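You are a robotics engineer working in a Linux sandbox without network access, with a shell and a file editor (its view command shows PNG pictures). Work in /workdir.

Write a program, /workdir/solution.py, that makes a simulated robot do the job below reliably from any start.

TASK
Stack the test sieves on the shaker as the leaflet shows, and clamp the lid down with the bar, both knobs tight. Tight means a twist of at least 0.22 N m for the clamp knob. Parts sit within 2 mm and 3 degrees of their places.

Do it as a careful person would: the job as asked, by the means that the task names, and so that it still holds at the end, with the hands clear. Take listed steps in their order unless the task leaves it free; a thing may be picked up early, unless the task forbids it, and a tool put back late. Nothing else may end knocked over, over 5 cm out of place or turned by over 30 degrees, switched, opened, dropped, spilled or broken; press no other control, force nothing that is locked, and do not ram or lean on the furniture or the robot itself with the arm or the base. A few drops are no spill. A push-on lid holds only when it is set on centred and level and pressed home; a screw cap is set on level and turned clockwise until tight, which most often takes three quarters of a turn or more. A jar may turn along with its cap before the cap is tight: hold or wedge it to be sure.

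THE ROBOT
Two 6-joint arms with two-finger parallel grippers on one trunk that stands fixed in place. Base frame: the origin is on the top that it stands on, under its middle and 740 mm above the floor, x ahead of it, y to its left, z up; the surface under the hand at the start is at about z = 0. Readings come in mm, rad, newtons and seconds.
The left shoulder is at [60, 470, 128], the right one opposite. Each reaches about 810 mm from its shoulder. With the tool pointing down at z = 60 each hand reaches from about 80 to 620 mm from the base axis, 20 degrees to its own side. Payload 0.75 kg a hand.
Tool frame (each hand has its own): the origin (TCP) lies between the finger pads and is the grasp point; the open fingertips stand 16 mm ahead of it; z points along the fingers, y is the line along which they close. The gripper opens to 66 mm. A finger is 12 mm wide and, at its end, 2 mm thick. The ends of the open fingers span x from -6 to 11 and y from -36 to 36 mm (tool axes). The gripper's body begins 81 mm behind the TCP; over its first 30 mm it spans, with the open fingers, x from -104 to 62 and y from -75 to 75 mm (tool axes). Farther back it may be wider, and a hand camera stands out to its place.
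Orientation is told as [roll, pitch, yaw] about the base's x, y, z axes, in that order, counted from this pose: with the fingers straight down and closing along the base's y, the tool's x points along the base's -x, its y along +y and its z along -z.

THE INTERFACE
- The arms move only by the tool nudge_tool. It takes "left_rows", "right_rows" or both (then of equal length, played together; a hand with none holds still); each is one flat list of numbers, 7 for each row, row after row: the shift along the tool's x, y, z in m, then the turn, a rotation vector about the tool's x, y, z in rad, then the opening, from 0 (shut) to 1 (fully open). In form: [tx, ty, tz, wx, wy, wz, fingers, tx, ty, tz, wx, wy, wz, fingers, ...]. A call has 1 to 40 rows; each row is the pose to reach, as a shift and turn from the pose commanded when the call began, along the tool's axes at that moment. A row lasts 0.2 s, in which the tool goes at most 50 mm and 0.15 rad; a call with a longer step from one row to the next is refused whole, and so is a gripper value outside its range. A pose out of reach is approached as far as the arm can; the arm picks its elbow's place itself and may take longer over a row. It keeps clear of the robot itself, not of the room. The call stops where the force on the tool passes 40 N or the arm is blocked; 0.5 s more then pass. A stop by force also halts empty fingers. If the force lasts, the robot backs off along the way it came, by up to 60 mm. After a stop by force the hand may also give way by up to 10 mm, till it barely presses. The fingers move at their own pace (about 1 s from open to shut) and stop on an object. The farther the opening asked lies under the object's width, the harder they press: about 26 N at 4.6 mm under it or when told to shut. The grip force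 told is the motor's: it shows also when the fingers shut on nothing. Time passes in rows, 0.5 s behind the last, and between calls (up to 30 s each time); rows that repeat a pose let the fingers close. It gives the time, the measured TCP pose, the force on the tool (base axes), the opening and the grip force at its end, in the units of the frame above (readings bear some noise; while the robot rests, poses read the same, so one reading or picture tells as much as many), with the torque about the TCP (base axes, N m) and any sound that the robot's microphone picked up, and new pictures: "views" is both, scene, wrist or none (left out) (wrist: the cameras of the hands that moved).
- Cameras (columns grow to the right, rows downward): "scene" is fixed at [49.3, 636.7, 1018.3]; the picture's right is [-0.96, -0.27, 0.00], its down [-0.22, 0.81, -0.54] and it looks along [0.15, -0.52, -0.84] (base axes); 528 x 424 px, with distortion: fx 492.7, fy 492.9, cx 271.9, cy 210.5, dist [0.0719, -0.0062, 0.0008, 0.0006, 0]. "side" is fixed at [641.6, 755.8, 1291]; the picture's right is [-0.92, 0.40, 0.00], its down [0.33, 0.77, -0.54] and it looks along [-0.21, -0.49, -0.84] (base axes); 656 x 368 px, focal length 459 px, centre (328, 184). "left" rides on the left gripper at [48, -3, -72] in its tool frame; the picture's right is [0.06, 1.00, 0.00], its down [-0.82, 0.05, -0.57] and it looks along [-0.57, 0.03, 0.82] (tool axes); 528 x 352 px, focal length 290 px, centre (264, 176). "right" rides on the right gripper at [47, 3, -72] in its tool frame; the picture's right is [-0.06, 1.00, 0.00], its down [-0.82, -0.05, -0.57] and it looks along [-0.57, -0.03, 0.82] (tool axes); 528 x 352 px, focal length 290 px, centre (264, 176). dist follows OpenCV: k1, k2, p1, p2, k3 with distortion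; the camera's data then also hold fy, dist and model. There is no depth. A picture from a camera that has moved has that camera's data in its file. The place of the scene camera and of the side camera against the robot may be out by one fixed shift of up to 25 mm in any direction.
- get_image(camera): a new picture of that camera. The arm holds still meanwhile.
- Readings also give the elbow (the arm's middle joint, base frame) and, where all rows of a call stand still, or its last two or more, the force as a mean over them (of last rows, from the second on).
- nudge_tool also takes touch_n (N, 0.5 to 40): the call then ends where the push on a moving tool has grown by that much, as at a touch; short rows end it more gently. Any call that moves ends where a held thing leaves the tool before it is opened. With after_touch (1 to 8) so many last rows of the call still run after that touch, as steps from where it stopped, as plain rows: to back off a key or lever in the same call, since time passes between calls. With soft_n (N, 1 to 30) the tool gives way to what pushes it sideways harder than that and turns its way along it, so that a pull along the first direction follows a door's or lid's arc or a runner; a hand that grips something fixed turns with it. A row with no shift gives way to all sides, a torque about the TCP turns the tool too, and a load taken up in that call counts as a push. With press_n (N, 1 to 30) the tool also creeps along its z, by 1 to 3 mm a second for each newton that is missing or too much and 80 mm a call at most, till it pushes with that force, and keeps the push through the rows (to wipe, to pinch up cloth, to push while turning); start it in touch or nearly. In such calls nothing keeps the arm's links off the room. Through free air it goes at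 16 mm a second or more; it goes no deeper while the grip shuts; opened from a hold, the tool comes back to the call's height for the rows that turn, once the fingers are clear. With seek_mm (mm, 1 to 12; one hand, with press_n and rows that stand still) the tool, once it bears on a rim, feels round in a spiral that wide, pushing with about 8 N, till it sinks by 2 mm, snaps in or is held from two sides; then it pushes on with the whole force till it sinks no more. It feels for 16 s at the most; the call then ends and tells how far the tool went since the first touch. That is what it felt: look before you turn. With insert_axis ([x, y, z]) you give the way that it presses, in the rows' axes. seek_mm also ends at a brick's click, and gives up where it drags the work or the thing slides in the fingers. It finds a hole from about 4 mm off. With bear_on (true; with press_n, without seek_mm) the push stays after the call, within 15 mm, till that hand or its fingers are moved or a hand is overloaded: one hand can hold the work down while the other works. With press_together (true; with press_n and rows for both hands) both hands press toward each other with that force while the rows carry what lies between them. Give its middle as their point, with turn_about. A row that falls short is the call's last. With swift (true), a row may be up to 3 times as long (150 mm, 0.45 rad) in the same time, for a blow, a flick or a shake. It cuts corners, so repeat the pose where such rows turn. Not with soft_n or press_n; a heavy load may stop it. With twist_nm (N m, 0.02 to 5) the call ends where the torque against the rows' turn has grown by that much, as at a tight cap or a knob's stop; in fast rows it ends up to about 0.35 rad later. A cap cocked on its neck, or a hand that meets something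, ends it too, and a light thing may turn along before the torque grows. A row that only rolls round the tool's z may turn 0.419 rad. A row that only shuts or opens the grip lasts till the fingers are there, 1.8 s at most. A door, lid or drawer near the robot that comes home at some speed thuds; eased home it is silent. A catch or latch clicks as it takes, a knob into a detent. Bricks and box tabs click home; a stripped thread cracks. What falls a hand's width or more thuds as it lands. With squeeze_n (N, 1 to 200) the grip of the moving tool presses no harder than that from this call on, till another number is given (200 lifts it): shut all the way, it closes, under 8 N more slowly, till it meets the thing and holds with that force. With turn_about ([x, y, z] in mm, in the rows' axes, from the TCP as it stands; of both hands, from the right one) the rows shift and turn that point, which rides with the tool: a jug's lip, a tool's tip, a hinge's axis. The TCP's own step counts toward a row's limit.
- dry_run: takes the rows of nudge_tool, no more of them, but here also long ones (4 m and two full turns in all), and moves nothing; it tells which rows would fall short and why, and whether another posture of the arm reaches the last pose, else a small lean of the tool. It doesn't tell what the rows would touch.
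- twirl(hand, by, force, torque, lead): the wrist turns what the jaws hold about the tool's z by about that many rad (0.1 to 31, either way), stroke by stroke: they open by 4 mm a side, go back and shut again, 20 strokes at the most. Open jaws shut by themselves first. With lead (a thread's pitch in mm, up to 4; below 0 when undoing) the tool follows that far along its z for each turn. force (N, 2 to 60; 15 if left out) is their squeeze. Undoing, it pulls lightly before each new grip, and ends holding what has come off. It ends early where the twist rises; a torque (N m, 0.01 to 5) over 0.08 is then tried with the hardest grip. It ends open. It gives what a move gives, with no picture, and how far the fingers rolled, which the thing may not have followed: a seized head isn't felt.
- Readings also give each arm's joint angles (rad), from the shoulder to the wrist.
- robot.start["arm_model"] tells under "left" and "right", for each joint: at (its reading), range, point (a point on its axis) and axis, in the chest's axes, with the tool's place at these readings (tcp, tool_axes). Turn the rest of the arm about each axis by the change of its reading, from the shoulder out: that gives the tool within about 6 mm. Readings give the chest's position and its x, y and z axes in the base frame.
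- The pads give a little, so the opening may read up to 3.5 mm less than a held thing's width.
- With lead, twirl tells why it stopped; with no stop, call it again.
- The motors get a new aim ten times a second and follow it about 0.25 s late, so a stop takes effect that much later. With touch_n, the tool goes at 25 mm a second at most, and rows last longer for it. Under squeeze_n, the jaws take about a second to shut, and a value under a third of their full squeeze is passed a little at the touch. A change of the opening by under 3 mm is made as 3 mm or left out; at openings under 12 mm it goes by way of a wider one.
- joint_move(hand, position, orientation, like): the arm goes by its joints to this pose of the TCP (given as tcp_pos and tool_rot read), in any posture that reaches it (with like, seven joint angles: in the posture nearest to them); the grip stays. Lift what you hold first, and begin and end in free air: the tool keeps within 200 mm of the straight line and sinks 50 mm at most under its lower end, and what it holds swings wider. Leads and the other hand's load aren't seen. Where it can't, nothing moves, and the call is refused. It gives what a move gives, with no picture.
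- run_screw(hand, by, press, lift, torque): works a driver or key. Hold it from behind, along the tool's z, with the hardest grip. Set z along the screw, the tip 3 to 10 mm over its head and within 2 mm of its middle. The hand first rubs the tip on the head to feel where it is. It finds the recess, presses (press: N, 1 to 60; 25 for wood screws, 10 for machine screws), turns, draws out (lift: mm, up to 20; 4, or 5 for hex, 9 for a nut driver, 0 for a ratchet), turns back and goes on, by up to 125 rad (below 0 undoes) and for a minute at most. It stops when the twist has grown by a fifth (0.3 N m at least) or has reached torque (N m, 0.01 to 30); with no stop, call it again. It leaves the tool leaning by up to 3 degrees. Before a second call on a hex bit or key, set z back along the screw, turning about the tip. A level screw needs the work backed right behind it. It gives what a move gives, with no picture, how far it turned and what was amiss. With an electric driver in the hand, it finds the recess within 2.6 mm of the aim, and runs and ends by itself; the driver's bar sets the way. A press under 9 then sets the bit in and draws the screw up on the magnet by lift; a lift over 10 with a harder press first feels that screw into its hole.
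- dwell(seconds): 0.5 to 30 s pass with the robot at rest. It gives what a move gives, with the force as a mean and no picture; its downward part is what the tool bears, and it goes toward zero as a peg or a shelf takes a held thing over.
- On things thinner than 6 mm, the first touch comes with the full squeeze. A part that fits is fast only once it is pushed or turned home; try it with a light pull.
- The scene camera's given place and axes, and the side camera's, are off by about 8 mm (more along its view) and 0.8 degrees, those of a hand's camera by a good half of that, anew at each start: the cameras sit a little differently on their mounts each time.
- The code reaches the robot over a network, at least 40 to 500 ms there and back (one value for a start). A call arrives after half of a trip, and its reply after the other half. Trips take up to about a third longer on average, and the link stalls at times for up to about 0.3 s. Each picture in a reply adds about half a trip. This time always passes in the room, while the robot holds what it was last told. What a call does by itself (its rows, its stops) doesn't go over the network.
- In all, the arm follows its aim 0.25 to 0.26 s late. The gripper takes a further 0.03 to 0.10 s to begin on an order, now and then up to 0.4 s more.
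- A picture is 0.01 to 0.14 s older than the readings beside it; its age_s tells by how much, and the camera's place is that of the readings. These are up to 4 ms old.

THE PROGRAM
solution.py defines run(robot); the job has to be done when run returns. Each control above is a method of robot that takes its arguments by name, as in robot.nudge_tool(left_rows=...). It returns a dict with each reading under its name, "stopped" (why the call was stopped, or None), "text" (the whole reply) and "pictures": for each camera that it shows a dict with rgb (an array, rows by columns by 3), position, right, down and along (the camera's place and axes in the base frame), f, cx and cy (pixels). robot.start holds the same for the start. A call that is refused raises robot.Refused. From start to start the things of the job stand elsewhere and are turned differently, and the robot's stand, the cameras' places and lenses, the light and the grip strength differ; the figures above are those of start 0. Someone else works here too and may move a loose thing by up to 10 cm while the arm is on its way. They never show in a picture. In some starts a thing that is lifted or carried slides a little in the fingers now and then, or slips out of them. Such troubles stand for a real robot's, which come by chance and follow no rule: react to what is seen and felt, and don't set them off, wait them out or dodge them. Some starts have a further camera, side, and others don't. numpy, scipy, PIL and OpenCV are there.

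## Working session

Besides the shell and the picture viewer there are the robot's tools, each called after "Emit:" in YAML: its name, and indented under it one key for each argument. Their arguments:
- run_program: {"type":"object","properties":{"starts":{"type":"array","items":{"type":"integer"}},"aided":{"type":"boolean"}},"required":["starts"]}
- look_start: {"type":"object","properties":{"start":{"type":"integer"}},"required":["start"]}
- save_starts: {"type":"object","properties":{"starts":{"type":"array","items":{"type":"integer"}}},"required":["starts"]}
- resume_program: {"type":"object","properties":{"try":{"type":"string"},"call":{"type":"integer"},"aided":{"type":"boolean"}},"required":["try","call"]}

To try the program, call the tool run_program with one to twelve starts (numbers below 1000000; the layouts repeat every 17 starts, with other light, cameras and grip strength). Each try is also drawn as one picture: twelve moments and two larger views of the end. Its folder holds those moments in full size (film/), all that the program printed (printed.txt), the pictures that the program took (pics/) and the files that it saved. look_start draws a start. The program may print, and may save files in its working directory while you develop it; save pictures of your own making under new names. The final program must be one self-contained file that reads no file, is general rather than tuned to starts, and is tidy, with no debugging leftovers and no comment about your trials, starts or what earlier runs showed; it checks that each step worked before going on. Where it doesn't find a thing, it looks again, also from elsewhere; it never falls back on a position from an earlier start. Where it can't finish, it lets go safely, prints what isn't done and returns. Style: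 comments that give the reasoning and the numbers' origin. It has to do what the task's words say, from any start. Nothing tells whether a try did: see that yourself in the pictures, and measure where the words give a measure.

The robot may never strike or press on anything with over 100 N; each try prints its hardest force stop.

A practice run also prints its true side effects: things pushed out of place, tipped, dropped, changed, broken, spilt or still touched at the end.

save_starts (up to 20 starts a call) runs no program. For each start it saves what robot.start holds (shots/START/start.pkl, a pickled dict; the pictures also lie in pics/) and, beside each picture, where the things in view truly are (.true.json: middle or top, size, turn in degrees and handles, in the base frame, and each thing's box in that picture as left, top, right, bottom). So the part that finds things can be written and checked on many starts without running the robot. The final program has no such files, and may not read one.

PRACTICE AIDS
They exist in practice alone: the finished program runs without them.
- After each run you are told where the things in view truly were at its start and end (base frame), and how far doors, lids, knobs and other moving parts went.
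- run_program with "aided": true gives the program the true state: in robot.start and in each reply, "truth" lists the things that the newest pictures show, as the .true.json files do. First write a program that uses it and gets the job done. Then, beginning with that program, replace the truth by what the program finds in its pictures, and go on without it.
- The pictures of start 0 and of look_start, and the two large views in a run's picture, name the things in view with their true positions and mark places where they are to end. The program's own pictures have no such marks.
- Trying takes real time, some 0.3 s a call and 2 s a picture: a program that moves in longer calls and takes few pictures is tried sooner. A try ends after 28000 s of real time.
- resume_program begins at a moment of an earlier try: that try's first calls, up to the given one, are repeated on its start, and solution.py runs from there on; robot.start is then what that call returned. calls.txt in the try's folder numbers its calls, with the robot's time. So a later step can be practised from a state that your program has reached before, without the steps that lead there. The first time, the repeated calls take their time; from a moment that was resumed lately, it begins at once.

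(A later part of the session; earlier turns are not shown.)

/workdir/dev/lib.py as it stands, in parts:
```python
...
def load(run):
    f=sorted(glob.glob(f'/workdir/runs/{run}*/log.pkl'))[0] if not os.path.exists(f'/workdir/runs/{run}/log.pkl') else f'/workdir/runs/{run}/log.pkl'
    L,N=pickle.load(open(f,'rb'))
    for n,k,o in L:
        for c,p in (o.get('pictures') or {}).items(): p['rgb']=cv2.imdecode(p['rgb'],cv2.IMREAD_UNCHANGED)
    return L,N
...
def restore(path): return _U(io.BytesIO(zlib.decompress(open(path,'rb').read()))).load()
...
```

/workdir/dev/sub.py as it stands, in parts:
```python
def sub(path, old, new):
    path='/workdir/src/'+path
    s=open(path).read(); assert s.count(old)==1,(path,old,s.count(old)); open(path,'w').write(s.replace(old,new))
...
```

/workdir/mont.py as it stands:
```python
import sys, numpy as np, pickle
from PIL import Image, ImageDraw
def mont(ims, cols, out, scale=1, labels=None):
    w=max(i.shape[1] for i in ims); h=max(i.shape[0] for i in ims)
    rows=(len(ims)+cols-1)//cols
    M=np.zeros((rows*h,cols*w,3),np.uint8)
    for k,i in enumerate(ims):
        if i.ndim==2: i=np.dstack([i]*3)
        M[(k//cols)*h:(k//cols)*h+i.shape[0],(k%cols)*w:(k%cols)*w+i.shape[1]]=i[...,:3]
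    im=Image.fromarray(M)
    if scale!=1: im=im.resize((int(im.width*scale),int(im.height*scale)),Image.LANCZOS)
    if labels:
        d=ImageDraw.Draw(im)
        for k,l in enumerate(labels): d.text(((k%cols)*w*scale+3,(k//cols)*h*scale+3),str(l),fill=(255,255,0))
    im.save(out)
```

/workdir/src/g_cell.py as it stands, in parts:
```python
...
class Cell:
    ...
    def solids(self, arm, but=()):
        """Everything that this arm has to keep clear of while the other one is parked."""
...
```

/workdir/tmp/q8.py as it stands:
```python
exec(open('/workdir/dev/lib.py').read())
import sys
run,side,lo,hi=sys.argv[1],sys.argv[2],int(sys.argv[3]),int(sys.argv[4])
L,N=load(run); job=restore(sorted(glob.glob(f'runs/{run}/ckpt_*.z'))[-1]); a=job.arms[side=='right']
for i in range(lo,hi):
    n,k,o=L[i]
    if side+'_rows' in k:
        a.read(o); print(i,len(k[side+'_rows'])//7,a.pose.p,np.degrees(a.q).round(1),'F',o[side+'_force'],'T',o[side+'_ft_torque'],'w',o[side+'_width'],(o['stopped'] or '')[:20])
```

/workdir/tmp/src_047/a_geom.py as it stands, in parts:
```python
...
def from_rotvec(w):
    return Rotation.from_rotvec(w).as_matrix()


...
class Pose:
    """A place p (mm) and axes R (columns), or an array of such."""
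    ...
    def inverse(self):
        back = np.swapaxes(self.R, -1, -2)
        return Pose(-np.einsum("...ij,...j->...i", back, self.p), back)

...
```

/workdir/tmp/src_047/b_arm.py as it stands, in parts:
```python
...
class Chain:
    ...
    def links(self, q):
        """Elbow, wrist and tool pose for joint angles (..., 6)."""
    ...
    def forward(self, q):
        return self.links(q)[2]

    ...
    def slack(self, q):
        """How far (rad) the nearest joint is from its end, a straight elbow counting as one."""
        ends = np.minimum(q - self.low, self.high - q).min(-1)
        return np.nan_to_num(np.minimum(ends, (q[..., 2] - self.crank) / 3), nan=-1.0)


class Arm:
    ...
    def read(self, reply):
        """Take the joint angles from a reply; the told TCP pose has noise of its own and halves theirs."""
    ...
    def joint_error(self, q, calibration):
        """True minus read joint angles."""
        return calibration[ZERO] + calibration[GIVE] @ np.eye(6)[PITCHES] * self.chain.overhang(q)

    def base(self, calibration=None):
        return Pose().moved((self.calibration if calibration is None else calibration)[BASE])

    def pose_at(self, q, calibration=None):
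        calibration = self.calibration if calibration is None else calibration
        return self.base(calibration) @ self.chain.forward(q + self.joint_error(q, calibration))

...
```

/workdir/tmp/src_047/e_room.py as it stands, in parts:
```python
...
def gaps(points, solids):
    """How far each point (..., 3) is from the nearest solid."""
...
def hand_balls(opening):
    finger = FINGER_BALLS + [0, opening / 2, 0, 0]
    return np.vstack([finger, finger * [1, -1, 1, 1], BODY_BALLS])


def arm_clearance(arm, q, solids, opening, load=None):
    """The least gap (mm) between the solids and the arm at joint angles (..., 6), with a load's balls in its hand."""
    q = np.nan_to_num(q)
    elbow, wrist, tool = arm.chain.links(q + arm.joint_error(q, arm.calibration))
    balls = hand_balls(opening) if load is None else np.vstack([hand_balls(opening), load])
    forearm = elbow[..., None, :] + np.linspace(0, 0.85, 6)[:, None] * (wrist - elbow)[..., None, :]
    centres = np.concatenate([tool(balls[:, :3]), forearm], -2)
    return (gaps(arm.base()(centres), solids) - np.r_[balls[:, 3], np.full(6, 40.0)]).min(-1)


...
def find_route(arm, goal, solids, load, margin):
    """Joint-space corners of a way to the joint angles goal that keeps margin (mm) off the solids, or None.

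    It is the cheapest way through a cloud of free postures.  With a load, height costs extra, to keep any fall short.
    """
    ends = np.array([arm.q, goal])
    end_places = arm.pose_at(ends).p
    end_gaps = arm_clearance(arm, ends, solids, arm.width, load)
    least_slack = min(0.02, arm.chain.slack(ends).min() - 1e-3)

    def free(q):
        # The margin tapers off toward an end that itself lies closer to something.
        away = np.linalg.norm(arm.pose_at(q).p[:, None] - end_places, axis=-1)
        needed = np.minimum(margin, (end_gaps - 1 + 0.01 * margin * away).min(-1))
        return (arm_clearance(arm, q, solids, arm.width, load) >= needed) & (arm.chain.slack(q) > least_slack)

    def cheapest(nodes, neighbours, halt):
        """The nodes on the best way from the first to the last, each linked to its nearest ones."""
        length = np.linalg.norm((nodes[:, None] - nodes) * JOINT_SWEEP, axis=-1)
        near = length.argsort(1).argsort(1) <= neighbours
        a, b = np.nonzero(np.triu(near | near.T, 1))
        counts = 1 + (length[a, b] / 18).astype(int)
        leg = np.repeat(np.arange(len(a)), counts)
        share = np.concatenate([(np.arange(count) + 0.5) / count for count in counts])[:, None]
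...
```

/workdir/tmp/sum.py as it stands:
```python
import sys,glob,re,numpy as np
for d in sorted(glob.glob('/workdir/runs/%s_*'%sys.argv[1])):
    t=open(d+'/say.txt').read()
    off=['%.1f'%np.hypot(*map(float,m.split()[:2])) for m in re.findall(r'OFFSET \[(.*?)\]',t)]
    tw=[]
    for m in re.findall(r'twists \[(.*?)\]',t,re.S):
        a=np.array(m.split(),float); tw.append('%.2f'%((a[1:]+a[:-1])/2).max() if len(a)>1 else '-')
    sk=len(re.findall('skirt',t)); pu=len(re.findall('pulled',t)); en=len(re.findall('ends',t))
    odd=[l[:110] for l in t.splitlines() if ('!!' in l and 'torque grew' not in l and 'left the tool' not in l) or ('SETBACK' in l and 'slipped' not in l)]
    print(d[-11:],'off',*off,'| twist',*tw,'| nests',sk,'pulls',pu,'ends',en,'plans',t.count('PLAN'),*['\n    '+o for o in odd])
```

```bash
cd /workdir; python tmp/sum.py 051; grep -v "share.*iv" runs/051_start80/say.txt | grep -B22 -A12 "passed its limit" | cut -c1-200 | head -60; grep OFFSET runs/051_start80/say.txt
```

```text
051_start80 off 0.5 0.5 | twist 0.43 0.50 0.54 0.45 | nests 8 pulls 2 ends 1 plans 13 
    [461]    !! nudge_tool stopped in row 21 (left hand): the force on the tool passed its limit at 41 N (the read 
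    [461] SETBACK the left arm was held up: stopped in row 21 (left hand): the force on the tool passed its limit 
051_start81 off 0.4 0.9 | twist 0.44 0.43 0.45 0.43 | nests 9 pulls 2 ends 1 plans 15
051_start83 off 0.8 0.5 | twist 0.38 0.42 0.47 0.42 | nests 8 pulls 2 ends 1 plans 13 
    [297] SETBACK there is no room to take the bar that way
051_start84 off 0.4 1.1 | twist 0.44 0.43 0.47 0.42 | nests 8 pulls 2 ends 1 plans 15 
    [93] SETBACK the pan is not where it was 
    [324] SETBACK the bar is not where it was
051_start85 off 1.3 0.5 1.0 | twist 0.46 0.44 0.44 0.43 | nests 8 pulls 2 ends 1 plans 12
051_start86 off 1.3 0.6 0.4 | twist 0.45 0.42 0.45 0.44 | nests 10 pulls 2 ends 1 plans 14
[362] STROKE left 43 tilt 0.0 [0.92 0.36 1.02 0.06 1.77 2.6 ] [ 0.92  0.36  1.02  0.06  1.77 -2.65]
[372]    stroke 5.25 None 34.6 [0.49 0.13 0.  ] 0.07
[379]    stroke 10.5 None 34.4 [0.33 0.28 0.03] 0.05
[386]    stroke 15.75 None 34.4 [0.59 0.12 0.74] 0.05
[393]    stroke 21.0 None 34.4 [ 0.18  0.16 -0.69] 0.02
[400]    stroke 26.25 None 34.4 [ 0.88 -0.03 -0.42] 0.05
[407]    stroke 31.5 None 34.4 [ 0.31  0.1  -2.17] 0.06
[414]    stroke 36.75 None 34.4 [ 0.45  0.22 -1.83] 0.1
[420]    !! nudge_tool stopped in row 6 (left hand): the torque grew by the amount asked; the commanded pose is now the measured one []
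[420]    stroke 37.38 stopped in row 6 (le 34.4 [-0.04  0.05 -0.75] -0.25
[446]    twists [0.   0.18 0.22 0.15 0.19 0.23 0.29 0.32 0.4  0.34 0.48 0.38]
[448] checkpoint screw the left knob down 448
[448] PLAN knob 12.13 20.39 left tilt 10 to [-125.    0.    0.]
[449]    route 18 [[-1, 79, 280], [-3, 184, 224], [-23, 167, 86]]
[452]   pick knob [-2.3   0.31  1.53 -0.03 -0.1   0.  ] [-24.86 165.69  -0.69]
[454]    at [-0.94  0.28  1.22 -0.12 -0.14 -0.04]
[455]   pick knob [ 0.05  0.16  0.53  0.    0.04 -0.  ] [-24.81 165.85  -0.17]
[456]    at [-0.3  -0.26  1.61 -0.07 -0.05  0.16]
[457]    width 34.9 30.7
[459]   hold  [52. 52.] w 34.9 [-0.2   0.04 -0.23  0.01  0.   -0.  ] share 0.88
[459]   bring 9.13 [1.2  0.62 1.34 0.15 1.33 0.5 ]
[459]    route 18 [[-24, 167, 70], [-90, 132, 79], [-166, 34, 56], [-124, -1, 41]]
[461]    !! nudge_tool stopped in row 21 (left hand): the force on the tool passed its limit at 41 N (the readings are from after the stop); the commanded pose is now the measured one []
[461] SETBACK the left arm was held up: stopped in row 21 (left hand): the force on the tool passed its limit at 41 N (the readings are from after the stop); the commanded pose is now the measured one
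[461]   bring 10.12 [1.18 0.35 1.82 0.27 0.96 1.6 ]
[461]    route 18 [[-154, 47, 60], [-149, 51, 41]]
[468]     over [-0.15 -0.46  8.81 -0.06  0.03  0.05]
[469]     down [-0.32  0.52 -1.83 -0.13 -0.06 -0.17]
[472]   inspect knob [-0.15  0.18 -0.25  0.41 -0.4   0.  ] share 1.0 scores 88.35 87.9
[472] PLAN knob 18.1 18.1 right tilt 30 to [  0. -78. 228.]
[472]    route 18 [[-149, 52, 68], [-129, 119, 146], [-27, 453, 327]]
[475]    route 18 [[-27, -492, 323], [-185, -29, 159], [-148, 46, 88]]
[478]   pick knob [-0.27  0.19  0.22  0.   -0.01  0.  ] [-150.27   50.19    0.22]
[481]    at [ 0.85  0.58 -0.53  0.06 -0.13 -0.03]
[482]   pick knob [ 0.   -0.22  0.03 -0.    0.   -0.  ] [-150.26   49.97    0.25]
[483]    at [-0.36  0.37  0.04 -0.2   0.14 -0.25]
[300] OFFSET [-0.48 -0.01  0.  ] abs [-0.21 -0.51  1.04] share 0.89 eye [ 12.47   1.23 369.6 ]
[338] OFFSET [-0.2  -0.46  0.  ] abs [ 0.01 -0.17 -1.18] share 0.47 eye [  9.63   7.13 380.59]
```

```bash
cd /workdir; python tmp/q8.py 051_start80 left 457 470 | cut -c1-230; grep -v "share.*iv" runs/051_start80/say.txt | sed -n '/^\[483\]/,$p' | cut -c1-170; ls runs/051_start80 runs/051_start80/film
```

```text
457 3 [-25.3  167.3   24.97] [ 44.9   9.8 119.8  11.7  42.4 140.3] F [-1.3, -0.2, 0.2] T [-0.22, -0.3, 0.1] w 34.9 
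458 10 [-24.34 166.99  69.71] [ 44.9   4.7 116.5  10.4  50.4 142.2] F [5.7, -4.6, 0.6] T [0.27, 0.29, -0.14] w 34.9 
460 8 [-90.65 131.61  79.7 ] [ 57.8   1.6 118.3   7.3  50.6 156.9] F [-3.2, 3.4, -3.7] T [-0.33, -0.27, 0.06] w 34.9 
461 25 [-153.86   47.01   59.63] [70.  20.8 94.6  9.8 70.  67.1] F [2.7, -11.5, 1.2] T [0.18, -0.07, 0.03] w 34.9 stopped in row 21 (l
462 11 [-145.56   49.66   50.55] [ 67.   16.8 103.2  15.1  57.6  92.2] F [0.5, -0.6, -0.3] T [0.08, 0.07, 0.01] w 34.9 
463 7 [-147.59   50.86   38.91] [ 67.2  18.1 103.7  15.1  56.6  92. ] F [-2.5, 5.7, -4.1] T [-0.37, -0.14, 0.09] w 34.9 
464 6 [-148.28   48.72   38.54] [ 67.3  18.4 103.4  15.5  56.6  91.8] F [-1.5, 0.6, -2.7] T [-0.28, -0.14, 0.09] w 34.9 
465 6 [-148.42   49.19   36.86] [ 67.3  18.6 103.4  15.4  56.6  91.8] F [0.6, -0.9, -2.1] T [-0.01, 0.04, -0.01] w 34.9 
466 6 [-148.6    50.39   36.23] [ 67.3  18.7 103.4  15.3  56.9  92.1] F [1.1, -1.5, -1.5] T [0.02, 0.06, -0.01] w 34.9 
467 6 [-148.67   49.66   35.75] [ 67.4  18.7 103.5  15.2  56.5  92.2] F [2.3, -5.9, 0.6] T [0.08, 0.02, -0.03] w 34.9 
468 6 [-149.16   50.07   33.58] [ 67.4  19.  103.5  15.3  56.6  92.2] F [0.1, -2.5, -1.6] T [-0.02, -0.01, 0.07] w 34.9 
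469 8 [-149.34   51.05   25.95] [ 67.4  19.6 104.2  15.4  55.2  91.6] F [-1.6, 2.2, -2.4] T [-0.1, -0.02, 0.08] w 34.9 
[483]    at [-0.36  0.37  0.04 -0.2   0.14 -0.25]
[484]    width 34.9 30.9
[486]   hold  [47. 46.] w 34.9 [-0.49 -0.25 -0.11 -0.02 -0.02  0.02] share 0.84
[486]   bring 10.27 [0.78 0.28 1.21 0.52 1.44 2.08]
[486]    route 18 [[-148, 48, 68], [-159, 40, 167], [-31, -66, 271], [1, -81, 267]]
[490]   hold  [47. 47.] w 34.9 [-0.04 -0.07  0.07 -0.04 -0.   -0.11] share 0.75
[491]     over [-0.33  0.    9.79  0.01 -0.12  0.07]
[492]     down [ 0.18 -0.35  1.59  0.39 -0.06 -0.32]
[494]    pulled [0. 0. 0.] [-0.27 -0.15  0.07] rise 0.26
[497] checkpoint knob on 497
[497] STROKE right 43 tilt 0.0 [ 0.97  0.54  0.72  0.04  1.89 -2.6 ] [0.97 0.54 0.72 0.04 1.89 2.65]
[508]    stroke 5.25 None 34.9 [ 0.06  0.06 -0.31] 0.08
[515]    stroke 10.5 None 34.4 [ 0.04 -0.06 -0.9 ] 0.08
[522]    stroke 15.75 None 34.4 [-0.11  0.02 -0.85] 0.08
[529]    stroke 21.0 None 34.4 [ 0.27  0.07 -1.91] 0.08
[536]    stroke 26.25 None 34.4 [ 0.29 -0.19 -1.4 ] 0.05
[543]    stroke 31.5 None 34.4 [ 0.15  0.75 -2.82] 0.0
[550]    stroke 36.75 None 34.4 [ 0.1   0.01 -1.28] 0.08
[556]    !! nudge_tool stopped in row 6 (right hand): the torque grew by the amount asked; the commanded pose is now the measured one []
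[556]    stroke 37.38 stopped in row 6 (ri 34.4 [ 0.22 -0.04 -0.97] -0.25
[584]    twists [0.   0.17 0.21 0.27 0.21 0.26 0.28 0.34 0.42 0.34 0.47 0.53]
[586] checkpoint screw the right knob down 586
[586] STROKE left 43 tilt 0.0 [0.92 0.36 1.02 0.06 1.77 2.6 ] [ 0.92  0.36  1.02  0.06  1.77 -2.65]
[586]    route 18 [[0, -78, 268], [-3, -90, 279], [-28, -493, 326]]
[589]    route 18 [[-27, 454, 327], [5, 97, 279], [0, 78, 270]]
[598]    !! nudge_tool stopped in row 2 (left hand): the torque grew by the amount asked; the commanded pose is now the measured one []
[598]    stroke 37.38 stopped in row 2 (le 35.3 [ 0.38 -1.74  0.49] -0.21
[606]    twists [0.   0.5  0.58]
[608] STROKE right 43 tilt 0.0 [ 0.97  0.54  0.72  0.04  1.89 -2.6 ] [0.97 0.54 0.72 0.04 1.89 2.65]
[610]    route 18 [[-28, -495, 327], [24, -123, 290], [0, -78, 270]]
[619]    !! nudge_tool stopped in row 2 (right hand): the torque grew by the amount asked; the commanded pose is now the measured one []
[619]    stroke 37.38 stopped in row 2 (ri 35.0 [ 3.69  1.69 -0.84] -0.35
[632]    twists [0.   0.45 0.38 0.42 0.48]
[634] checkpoint make sure that both knobs are tight 634
[635] cpu 45.27 time 1574.1
runs/051_start80:
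calls.txt
ckpt_107.z
ckpt_129.z
ckpt_156.z
ckpt_179.z
ckpt_204.z
ckpt_228.z
ckpt_254.z
ckpt_295.z
ckpt_338.z
ckpt_362.z
ckpt_448.z
ckpt_497.z
ckpt_586.z
ckpt_634.z
ckpt_83.z
film
film.png
log.pkl
pics
printed.txt
say.txt
solution.py

runs/051_start80/film:
00_0s.png
01_41s.png
02_96s.png
03_164s.png
04_249s.png
05_349s.png
06_544s.png
07_757s.png
08_940s.png
09_1100s.png
10_1364s.png
11_1574s.png
```

View /workdir/runs/051_start80/film.png

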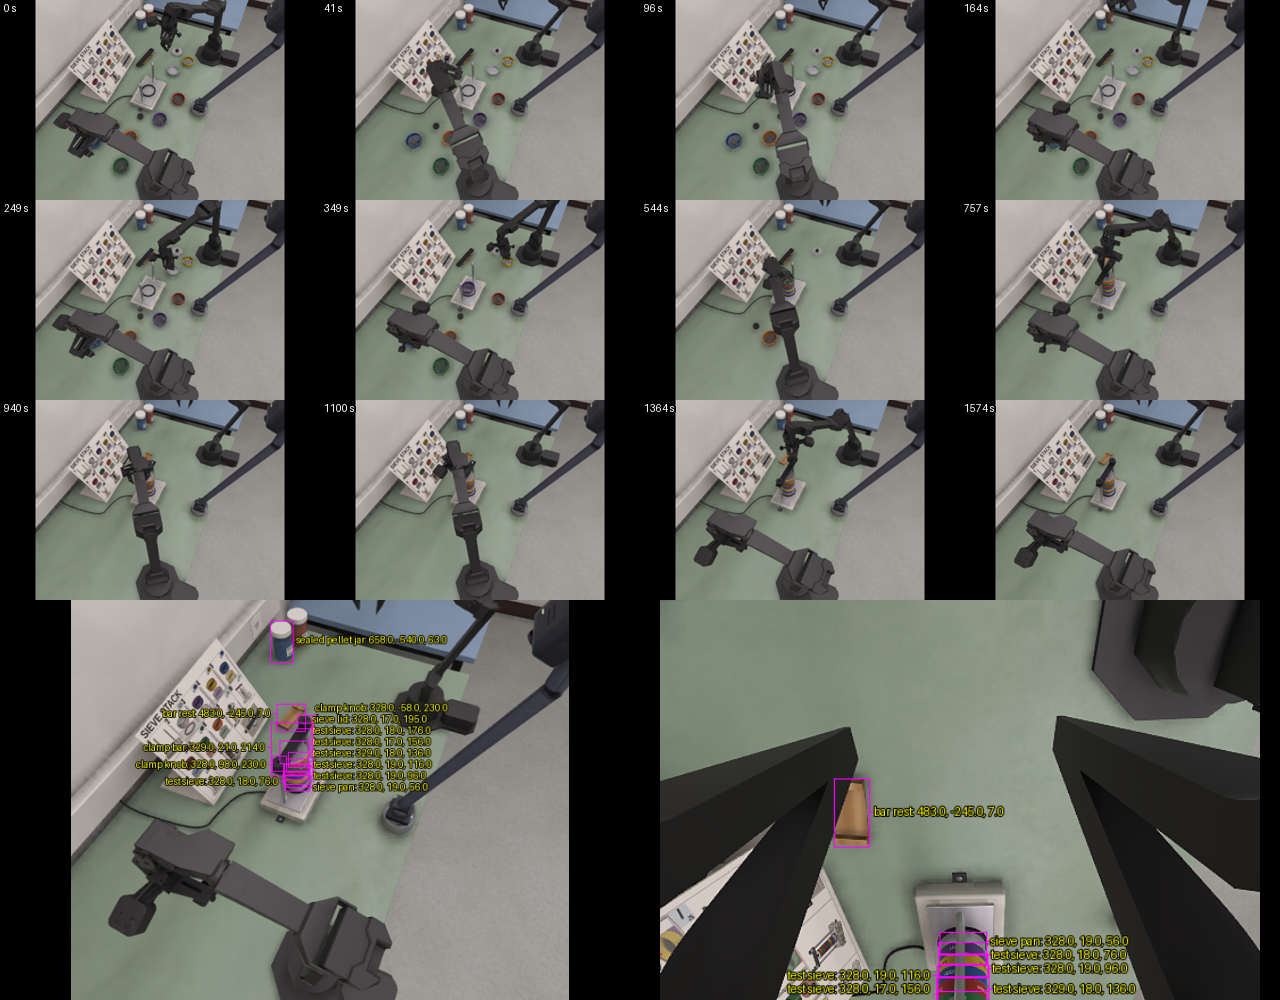

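```bash
cd /workdir; cat > tmp/r5.py <<'E'
exec(open('/workdir/dev/lib.py').read())
L,N=load('051_start80'); c=restore('runs/051_start80/ckpt_448.z'); a=c.arms[0]
a.read(L[460][2]); q0=a.q.copy()
print(L[461][2]['text'][:1200])
rows=np.array(L[461][1]['left_rows']).reshape(-1,7)
P=a.chain.forward(q0)@Pose(rows[:,:3]*1000,from_rotvec(rows[:,3:6])); Q=a.chain.inverse(P)
S=c.solids(a,but=[c.knobs[0],c.knobs[1]])
balls=hand_balls(35)
for i,q in enumerate(Q):
    elbow,wrist,tool=a.chain.links(q+a.joint_error(q,a.calibration))
    fore=elbow+np.linspace(0,.85,6)[:,None]*(wrist-elbow)
    cen=a.base()(np.vstack([tool(balls[:,:3]),fore])); r=np.r_[balls[:,3],[40]*6]
    G=np.array([gaps(cen,[s])-r for s in S]); k,b=np.unravel_index(G.argmin(),G.shape)
    mast=(gaps(cen,S[:2])-r).min()
    print(i+1,np.degrees(q).round(0),a.pose_at(q).p.round(0),'gap',G.min().round(1),getattr(S[k],'place',None) and np.round(S[k].place),getattr(S[k],'radius',None),S[k].top,'ball',balls[b] if b<len(balls) else 'fore',cen[b].round(0),'mast',mast.round(0))
E
python tmp/r5.py
```

```text
time_s: 1126.9
left_tcp_pos: [172.4, 68.6, 62.1]
left_tool_rot: [0.033, 0.18, 0.019]
left_force: [2.7, -11.5, 1.2]
left_ft_torque: [0.18, -0.07, 0.03]
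left_width: 34.9
left_grasp_force: 31.4
left_joint angles: [1.222, 0.363, 0.0, 1.651, 0.171, 1.222, 1.171]
left_elbow: [116.0, 316.9, 387.0]
right_tcp_pos: [301.3, -468.5, 323.3]
right_tool_rot: [-0.005, 0.002, -1.501]
right_force: [-0.2, -0.1, 0.3]
right_ft_torque: [-0.02, -0.02, -0.02]
right_width: 50.4
right_grasp_force: 0.1
right_joint angles: [0.005, -0.337, 0.0, 1.595, 0.002, 1.888, 1.504]
right_elbow: [17.1, -470.1, 430.9]
left joints allow a turn about the tool's z of: [4.189, -1.745]
chest position: [0.0, -0.1, 128.2]
chest axes: [[1.0, -0.0001, 0.0], [0.0001, 1.0, 0.0], [0.0, 0.0, 1.0]]
stops so far: 1, the hardest at 41 N
stopped in row 21 (left hand): the force on the tool passed its limit at 41 N (the readings are from after the stop); the commanded pose is now the measured one
1 [ 58.   3. 117.   7.  51. 155.] [-92. 128.  76.] gap 22.3 [0. 0.] 0.0 42.0 ball [  7.  -19.5  13.    2.5] [-72. 122.  65.] mast 193.0
2 [ 59.   4. 117.   7.  52. 151.] [-94. 124.  76.] gap 20.2 [0. 0.] 0.0 42.0 ball [  7.  -19.5  13.    2.5] [-74. 117.  64.] mast 191.0
3 [ 60.   5. 115.   7.  53. 146.] [-97. 119.  75.] gap 19.2 [0. 0.] 0.0 42.0 ball [ -2.  -19.5  13.    2.5] [-77. 118.  62.] mast 189.0
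4 [ 60.   6. 114.   8.  54. 140.] [-100.  113.   74.] gap 18.6 [0. 0.] 0.0 42.0 ball [ -2.  -19.5  13.    2.5] [-80. 111.  61.] mast 187.0
5 [ 61.   7. 113.   8.  55. 135.] [-103.  108.   73.] gap 19.4 [0. 0.] 0.0 42.0 ball [ -2.  -19.5  13.    2.5] [-84. 103.  61.] mast 186.0
6 [ 62.   8. 111.   8.  56. 129.] [-106.  103.   72.] gap 20.9 [0. 0.] 0.0 42.0 ball [ -2.  -19.5  13.    2.5] [-88.  96.  60.] mast 182.0
7 [ 62.   9. 110.   8.  57. 124.] [-109.   97.   71.] gap 23.1 [0. 0.] 0.0 42.0 ball [ -2.  -19.5  13.    2.5] [-92.  89.  59.] mast 178.0
8 [ 63.  10. 109.   8.  58. 118.] [-113.   92.   70.] gap 26.0 [0. 0.] 0.0 42.0 ball [ -2.  -19.5  13.    2.5] [-96.  82.  57.] mast 173.0
9 [ 64.  11. 107.   8.  59. 113.] [-116.   87.   69.] gap 28.6 [  0.   0. 156.] 40.2 169.0 ball [  9. -63. -91.  15.] [-69.  47. 161.] mast 166.0
10 [ 65.  12. 106.   8.  60. 107.] [-120.   82.   68.] gap 25.6 [  0.   0. 156.] 40.2 169.0 ball [-11. -63. -91.  15.] [-63.  50. 158.] mast 159.0
11 [ 65.  13. 105.   8.  61. 102.] [-124.   77.   67.] gap 25.4 [  0.   0. 156.] 40.2 169.0 ball [-11. -63. -91.  15.] [-71.  39. 157.] mast 152.0
12 [ 66.  14. 103.   9.  62.  96.] [-128.   72.   65.] gap 28.3 [  0.   0. 156.] 40.2 169.0 ball [-11. -63. -91.  15.] [-79.  28. 155.] mast 146.0
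13 [ 67.  15. 102.   9.  63.  91.] [-132.   68.   64.] gap 19.1 [ 0. 78.] 6.9 228.0 ball [ -91.  -10. -110.   17.] [-37. 100. 166.] mast 140.0
14 [ 67.  16. 101.   9.  64.  85.] [-136.   63.   63.] gap 14.0 [ 0. 78.] 6.9 228.0 ball [ -91.  -10. -110.   17.] [-37.  85. 164.] mast 135.0
15 [68. 18. 99.  9. 65. 80.] [-140.   58.   61.] gap 16.1 [ 0. 78.] 6.9 228.0 ball [ -91.  -10. -110.   17.] [-39.  69. 162.] mast 130.0
16 [69. 19. 98.  9. 66. 74.] [-144.   54.   60.] gap 10.8 [  0.   0. 156.] 40.2 169.0 ball [ -91.  -10. -110.   17.] [-42.  53. 160.] mast 126.0
17 [70. 20. 97.  9. 67. 69.] [-149.   50.   58.] gap 2.5 [  0.   0. 156.] 40.2 169.0 ball [ -91.  -10. -110.   17.] [-46.  38. 157.] mast 122.0
18 [70. 21. 95.  9. 68. 63.] [-154.   45.   57.] gap -0.9 [  0.   0. 156.] 40.2 169.0 ball [ -91.  -10. -110.   17.] [-52.  22. 155.] mast 119.0
19 [71. 22. 94.  9. 70. 58.] [-158.   41.   55.] gap 1.6 [  0.   0. 156.] 40.2 169.0 ball [ -91.  -10. -110.   17.] [-58.   7. 152.] mast 113.0
20 [72. 23. 93. 10. 71. 52.] [-163.   37.   53.] gap 3.9 [  0.   0. 156.] 40.2 169.0 ball [ -91.   10. -110.   17.] [-60.  11. 149.] mast 105.0
21 [72. 24. 92. 10. 71. 49.] [-166.   34.   52.] gap 7.5 [  0.   0. 136.] 40.2 149.0 ball [ -91.   10. -110.   17.] [-65.   1. 147.] mast 100.0
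22 [72. 24. 91. 10. 72. 47.] [-168.   33.   51.] gap 10.2 [  0.   0. 136.] 40.2 149.0 ball [ -91.   10. -110.   17.] [-67.  -4. 146.] mast 97.0
23 [72. 24. 91. 10. 72. 47.] [-168.   33.   51.] gap 10.2 [  0.   0. 136.] 40.2 149.0 ball [ -91.   10. -110.   17.] [-67.  -4. 146.] mast 97.0
24 [72. 24. 91. 10. 72. 47.] [-168.   33.   51.] gap 10.2 [  0.   0. 136.] 40.2 149.0 ball [ -91.   10. -110.   17.] [-67.  -4. 146.] mast 97.0
25 [72. 23. 92. 10. 72. 47.] [-167.   34.   57.] gap 9.3 [  0.   0. 156.] 40.2 169.0 ball [ -91.   10. -110.   17.] [-66.  -2. 153.] mast 100.0
```

```bash
cd /workdir; for r in 043 044 045; do python tmp/sum.py $r | grep off | cut -d'|' -f1; done; cat > tmp/ed.py <<'E'
exec(open('/workdir/dev/sub.py').read())
sub('e_room.py','''def arm_clearance(arm, q, solids, opening, load=None):
    """The least gap (mm) between the solids and the arm at joint angles (..., 6), with a load's balls in its hand."""
''','''def arm_balls(arm, q, opening, load=None):
    """Centres and radii of the forearm's and the hand's balls at joint angles (..., 6), and of a load's in the hand."""
''')
sub('e_room.py','''    centres = np.concatenate([tool(balls[:, :3]), forearm], -2)
    return (gaps(arm.base()(centres), solids) - np.r_[balls[:, 3], np.full(6, 40.0)]).min(-1)
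''','''    return arm.base()(np.concatenate([tool(balls[:, :3]), forearm], -2)), np.r_[balls[:, 3], np.full(6, 40.0)]


def arm_clearance(arm, q, solids, opening):
    """The least gap (mm) between the solids and the arm at joint angles (..., 6)."""
    centres, radii = arm_balls(arm, q, opening)
    return (gaps(centres, solids) - radii).min(-1)
''')
sub('e_room.py','''    ends = np.array([arm.q, goal])
    end_places = arm.pose_at(ends).p
    end_gaps = arm_clearance(arm, ends, solids, arm.width, load)
    least_slack = min(0.02, arm.chain.slack(ends).min() - 1e-3)

    def free(q):
        # The margin tapers off toward an end that itself lies closer to something.
        away = np.linalg.norm(arm.pose_at(q).p[:, None] - end_places, axis=-1)
        needed = np.minimum(margin, (end_gaps - 1 + 0.01 * margin * away).min(-1))
        return (arm_clearance(arm, q, solids, arm.width, load) >= needed) & (arm.chain.slack(q) > least_slack)
''','''    def gap_to_each(q):
        centres, radii = arm_balls(arm, q, arm.width, load)
        return np.array([(gaps(centres, [solid]) - radii).min(-1) for solid in solids])

    ends = np.array([arm.q, goal])
    end_places, end_gaps = arm.pose_at(ends).p, gap_to_each(ends)
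    least_slack = min(0.02, arm.chain.slack(ends).min() - 1e-3)

    def free(q):
        # A solid's margin tapers off toward an end that itself lies closer to it.
        away = np.linalg.norm(arm.pose_at(q).p[:, None] - end_places, axis=-1)
        needed = np.minimum(margin, (end_gaps[:, None] - 1 + 0.01 * margin * away).min(-1))
        return (gap_to_each(q) >= needed).all(0) & (arm.chain.slack(q) > least_slack)
''')
E
python tmp/ed.py; cat tmp/t_route.py; grep -n "arm_clearance(.*load" src/*.py
```

```text
043_start63 off 1.5 0.9 1.3 
043_start64 off 0.6 0.5 
043_start66 off 1.0 0.7 
043_start67 off 0.8 0.8 
043_start68 off 1.3 0.6 0.7 
043_start69 off 0.5 0.8 
044_start70 off 0.6 0.3 
044_start71 off 0.2 0.4 
044_start72 off 0.6 0.5 
044_start73 off 0.6 0.9 
044_start74 off 0.7 0.6 
044_start75 off 0.6 0.6 
045_start76 off 
045_start77 off 0.7 0.2 
045_start78 off 0.4 0.5 
045_start79 off 1.3 1.4 0.5 0.3 
045_start82 off 0.3 0.8 
045_start90 off 0.7 0.6 
exec(open('dev/lib.py').read())
def say(*a):
    if 'route' in a[0] : print(*a)
def fake_swing(self,q,pace=0): self.q=q
Arm.swing=fake_swing
for run,ck in (('014_start0',78),('014_start6',82)):
    c=restore(f'runs/{run}/ckpt_{ck}.z')
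    for k,p in enumerate(c.parts):
        goal=Pose([0,0,42+20*k]) if k<8 else Pose([0,0,208]) if k==8 else Pose([0,78*(2*k-19),220])
        for leg in range(3):
            t0=time.time(); arm,g,t=c.plan(p,goal); print(p.name,arm.name,round(g.lean()),t.p)
            c.take_turn(arm); arm.width=p.opening; c.travel(arm,arm.angles_for((p.pose@g).shifted(HOVER*UP)))
            arm.q=arm.angles_for((p.pose@g).shifted(45*UP)); arm.held,arm.hold,p.pose,arm.width=p,g.inverse(),None,p.thickness
            c.check_hold=lambda a:None
            at=c.bring(arm,t); arm.held=None; p.pose=at; arm.q=arm.angles_for((at@g).shifted(28*UP)); arm.width=p.opening
            if t is goal: p.placed=True; break
        print('      %.1fs'%(time.time()-t0))
```

```bash
cd /workdir && ls && wc -l src/*.py && cat build.py && cat src/e_room.py
```

```text
build.py
dev
mont.py
pics
runs
shots
solution.py
src
start0
tmp
   119 src/a_geom.py
   259 src/b_arm.py
   228 src/c_view.py
   171 src/d_shaker.py
   171 src/e_room.py
   404 src/f_parts.py
   247 src/g_cell.py
   385 src/h_hand.py
   222 src/i_job.py
  2206 total
#!/usr/bin/env python3
"""build.py [final | dev | experiment.py]"""
import sys,glob,re
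mode=sys.argv[1] if len(sys.argv)>1 else 'dev'
text=''.join(open(f).read() for f in sorted(glob.glob('/workdir/src/*.py')))
if mode=='final':
    text=''.join(l for l in text.splitlines(True) if not l.rstrip().endswith('#DBG'))
else:
    if mode!='dev': text+='\n\n'+open(mode).read()
    text+=open('/workdir/dev/harness.py').read()
compile(text,'solution.py','exec')
open('/workdir/solution.py','w').write(text); print(mode,len(text.splitlines()),'lines')


# ---------------------------------------------------------------- keeping clear

class Prism:
    """An upright solid whose footprint is a rectangle grown by a radius."""

    def __init__(self, place, top, radius=0.0, half=(0.0, 0.0), yaw=0.0, low=-1e3):
        self.place, self.half = [float(v) for v in place], half
        self.top, self.radius, self.yaw, self.low = float(top), float(radius), float(yaw), float(low)

    def aside(self, x, y, z):
        x, y = x - self.place[0], y - self.place[1]
        if any(self.half):
            cos, sin = np.cos(self.yaw), np.sin(self.yaw)
            x, y = (np.maximum(np.abs(cos * x + sin * y) - self.half[0], 0),
                    np.maximum(np.abs(cos * y - sin * x) - self.half[1], 0))
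        return np.sqrt(x * x + y * y) - self.radius


class Patches:
    """Upright solids whose footprints are the marked cells of the bench's map."""

    def __init__(self, marked, top):
        self.top, self.low = top, -1e3
        self.distance = cv2.distanceTransform((~marked).astype(np.uint8), cv2.DIST_L2, 5) * MAP_CELL - MAP_CELL / 2

    def aside(self, x, y, z):
        return self.distance[map_index(x), map_index(y)]


class Tent:
    """The leaflet, an A3 card folded into a tent.  Its frame lies at the middle of its front foot, x backward."""

    half_length, depth, top, low = 210.0, 193.0, 265.0, -1e3

    def __init__(self, pose):
        self.back = pose.inverse()

    def aside(self, x, y, z):
        x, y = (self.back.R[k, 0] * x + self.back.R[k, 1] * y + self.back.p[k] for k in (0, 1))
        slope = np.arctan2(self.depth / 2, self.top)
        off_face = (np.abs(x - self.depth / 2) - self.depth / 2) * np.cos(slope) + z * np.sin(slope)
        # The map places its edges to about a centimetre.
        return np.maximum(off_face, np.abs(y) - self.half_length) - 12


MAP_HALF, MAP_CELL = 850.0, 5.0  # the bench's map reaches this far from the shaker each way


def map_index(value):
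    return np.rint((np.clip(value, -MAP_HALF, MAP_HALF) + MAP_HALF) / MAP_CELL).astype(int)


def gaps(points, solids):
    """How far each point (..., 3) is from the nearest solid."""
    x, y, z = np.ascontiguousarray(np.moveaxis(points, -1, 0), np.float32)
    gap = np.full(z.shape, 1e3, np.float32)
    for solid in solids:
        aside, above = solid.aside(x, y, z), np.maximum(z - solid.top, solid.low - z)
        corner = np.sqrt(aside * aside + above * above)
        gap = np.minimum(gap, np.where((aside > 0) & (above > 0), corner, np.maximum(aside, above)))
    return gap


def layer(top):
    """A solid that covers the whole bench up to this height."""
    return Prism((0, 0), top, radius=1e4)


# The hand as balls (x, y, z, radius) in tool axes.  A finger's y counts from its pad outward.
FINGER_BALLS = np.array([[x, radius - 0.5, z, radius] for z, radius, ends in (
    (13, 2.5, (-2, 7)), (3, 4.5, (-2.5, 7)), (-11, 6.5, (-5, 8)), (-25, 9, (-7, 9)), (-39, 11, (-10, 11)),
    (-53, 13.5, (-15, 15)), (-68, 16, (0,))) for x in ends])
BODY_BALLS = np.array([[x, y, -91, 15] for x in (-11, 9) for y in (-63, -42, 42, 63)]  # the fingers' rail
                      + [[x, y, z, 17] for x, z in ((-91, -110), (-68, -121), (-45, -126))  # a housing
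                         for y in (-10, 10)]
                      + [[50, 0, -82, 15], [28, 0, -90, 13],  # the hand's camera on its stalk
                         [-5, 0, -100, 30], [-5, 0, -130, 30], [0, 0, -165, 42], [0, 0, -200, 38]])


def hand_balls(opening):
    finger = FINGER_BALLS + [0, opening / 2, 0, 0]
    return np.vstack([finger, finger * [1, -1, 1, 1], BODY_BALLS])


def arm_balls(arm, q, opening, load=None):
    """Centres and radii of the forearm's and the hand's balls at joint angles (..., 6), and of a load's in the hand."""
    q = np.nan_to_num(q)
    elbow, wrist, tool = arm.chain.links(q + arm.joint_error(q, arm.calibration))
    balls = hand_balls(opening) if load is None else np.vstack([hand_balls(opening), load])
    forearm = elbow[..., None, :] + np.linspace(0, 0.85, 6)[:, None] * (wrist - elbow)[..., None, :]
    return arm.base()(np.concatenate([tool(balls[:, :3]), forearm], -2)), np.r_[balls[:, 3], np.full(6, 40.0)]


def arm_clearance(arm, q, solids, opening):
    """The least gap (mm) between the solids and the arm at joint angles (..., 6)."""
    centres, radii = arm_balls(arm, q, opening)
    return (gaps(centres, solids) - radii).min(-1)


JOINT_SWEEP = np.array([500, 500, 400, 200, 200, 110])  # mm that the hand's farthest corner goes for a radian


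def find_route(arm, goal, solids, load, margin):
    """Joint-space corners of a way to the joint angles goal that keeps margin (mm) off the solids, or None.

    It is the cheapest way through a cloud of free postures.  With a load, height costs extra, to keep any fall short.
    """
    def gap_to_each(q):
        centres, radii = arm_balls(arm, q, arm.width, load)
        return np.array([(gaps(centres, [solid]) - radii).min(-1) for solid in solids])

    ends = np.array([arm.q, goal])
    end_places, end_gaps = arm.pose_at(ends).p, gap_to_each(ends)
    least_slack = min(0.02, arm.chain.slack(ends).min() - 1e-3)

    def free(q):
        # A solid's margin tapers off toward an end that itself lies closer to it.
        away = np.linalg.norm(arm.pose_at(q).p[:, None] - end_places, axis=-1)
        needed = np.minimum(margin, (end_gaps[:, None] - 1 + 0.01 * margin * away).min(-1))
        return (gap_to_each(q) >= needed).all(0) & (arm.chain.slack(q) > least_slack)

    def cheapest(nodes, neighbours, halt):
        """The nodes on the best way from the first to the last, each linked to its nearest ones."""
        length = np.linalg.norm((nodes[:, None] - nodes) * JOINT_SWEEP, axis=-1)
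        near = length.argsort(1).argsort(1) <= neighbours
        a, b = np.nonzero(np.triu(near | near.T, 1))
        counts = 1 + (length[a, b] / 18).astype(int)
        leg = np.repeat(np.arange(len(a)), counts)
        share = np.concatenate([(np.arange(count) + 0.5) / count for count in counts])[:, None]
        q = nodes[a[leg]] * (1 - share) + nodes[b[leg]] * share
        dear = np.ones(len(q)) if load is None else 1 + arm.pose_at(q).p[:, 2] / 40
        cost = np.zeros(length.shape)
        is_free = np.concatenate([free(batch) for batch in np.array_split(q, 1 + len(q) // 2000)])
        cost[a, b] = np.bincount(leg, np.where(is_free, dear, np.inf)) / counts * length[a, b] + halt
        before = dijkstra(cost, directed=False, indices=0, return_predecessors=True)[1]
        way = [len(nodes) - 1]
        while before[way[0]] >= 0:
            way.insert(0, before[way[0]])
        return nodes[way] if way[0] == 0 else None

    if load is None and cheapest(ends, 1, 1) is not None:
        return [goal]
    random = np.random.default_rng(int(margin))

    def cloud(round_these, scatter, count):
        """Free postures scattered round the given ones, some of them nearly as low as the lower end."""
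        poses = arm.pose_at(round_these)
        shift = random.normal(size=poses.p.shape) * random.uniform(0.3, 1, (len(poses.p), 1)) * scatter
        low = (end_places[:, 2].min() + 15 - poses.p[:, 2]).clip(-2 * scatter)
        shift[:, 2] = np.where(random.uniform(size=len(low)) < 0.25, low, shift[:, 2])
        q = arm.angles_for(poses.shifted(shift))
        q = q[arm.chain.slack(q) > 0.03]
        return q[free(q)][:count]

    def along(way, count):
        leg, share = random.integers(len(way) - 1, size=count), random.uniform(size=(count, 1))
        return way[leg] * (1 - share) + way[leg + 1] * share

    # The tight places are at the ends, so these get clouds of their own, with the hand turned as it is there.
    # Another lies along the long way round: draw in, turn at the waist, and stretch out again.
    drawn_in = np.vstack([ends[0], np.where([1, 0, 0, 0, 0, 1], ends, HOME), ends[1]])
    way = cheapest(np.vstack([ends[0], cloud(ends[[0] * 400], 100, 50), cloud(ends[[1] * 400], 100, 50),
                              cloud(along(ends, 900), 170, 150), cloud(along(drawn_in, 400), 40, 80), ends[1]]), 10, 1)
    # Straighten it through ever closer clouds.  Each corner is a halt, which is worth 100 mm of way.
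    for scatter in (50, 20):
        if way is not None:
            way = cheapest(np.vstack([way[:-1], cloud(along(way, 120), scatter, 24), goal]), 99, 100)
    say('   route', margin, way is not None and arm.pose_at(way).p.round().astype(int).tolist())  #DBG
    return None if way is None else list(way[1:])
```

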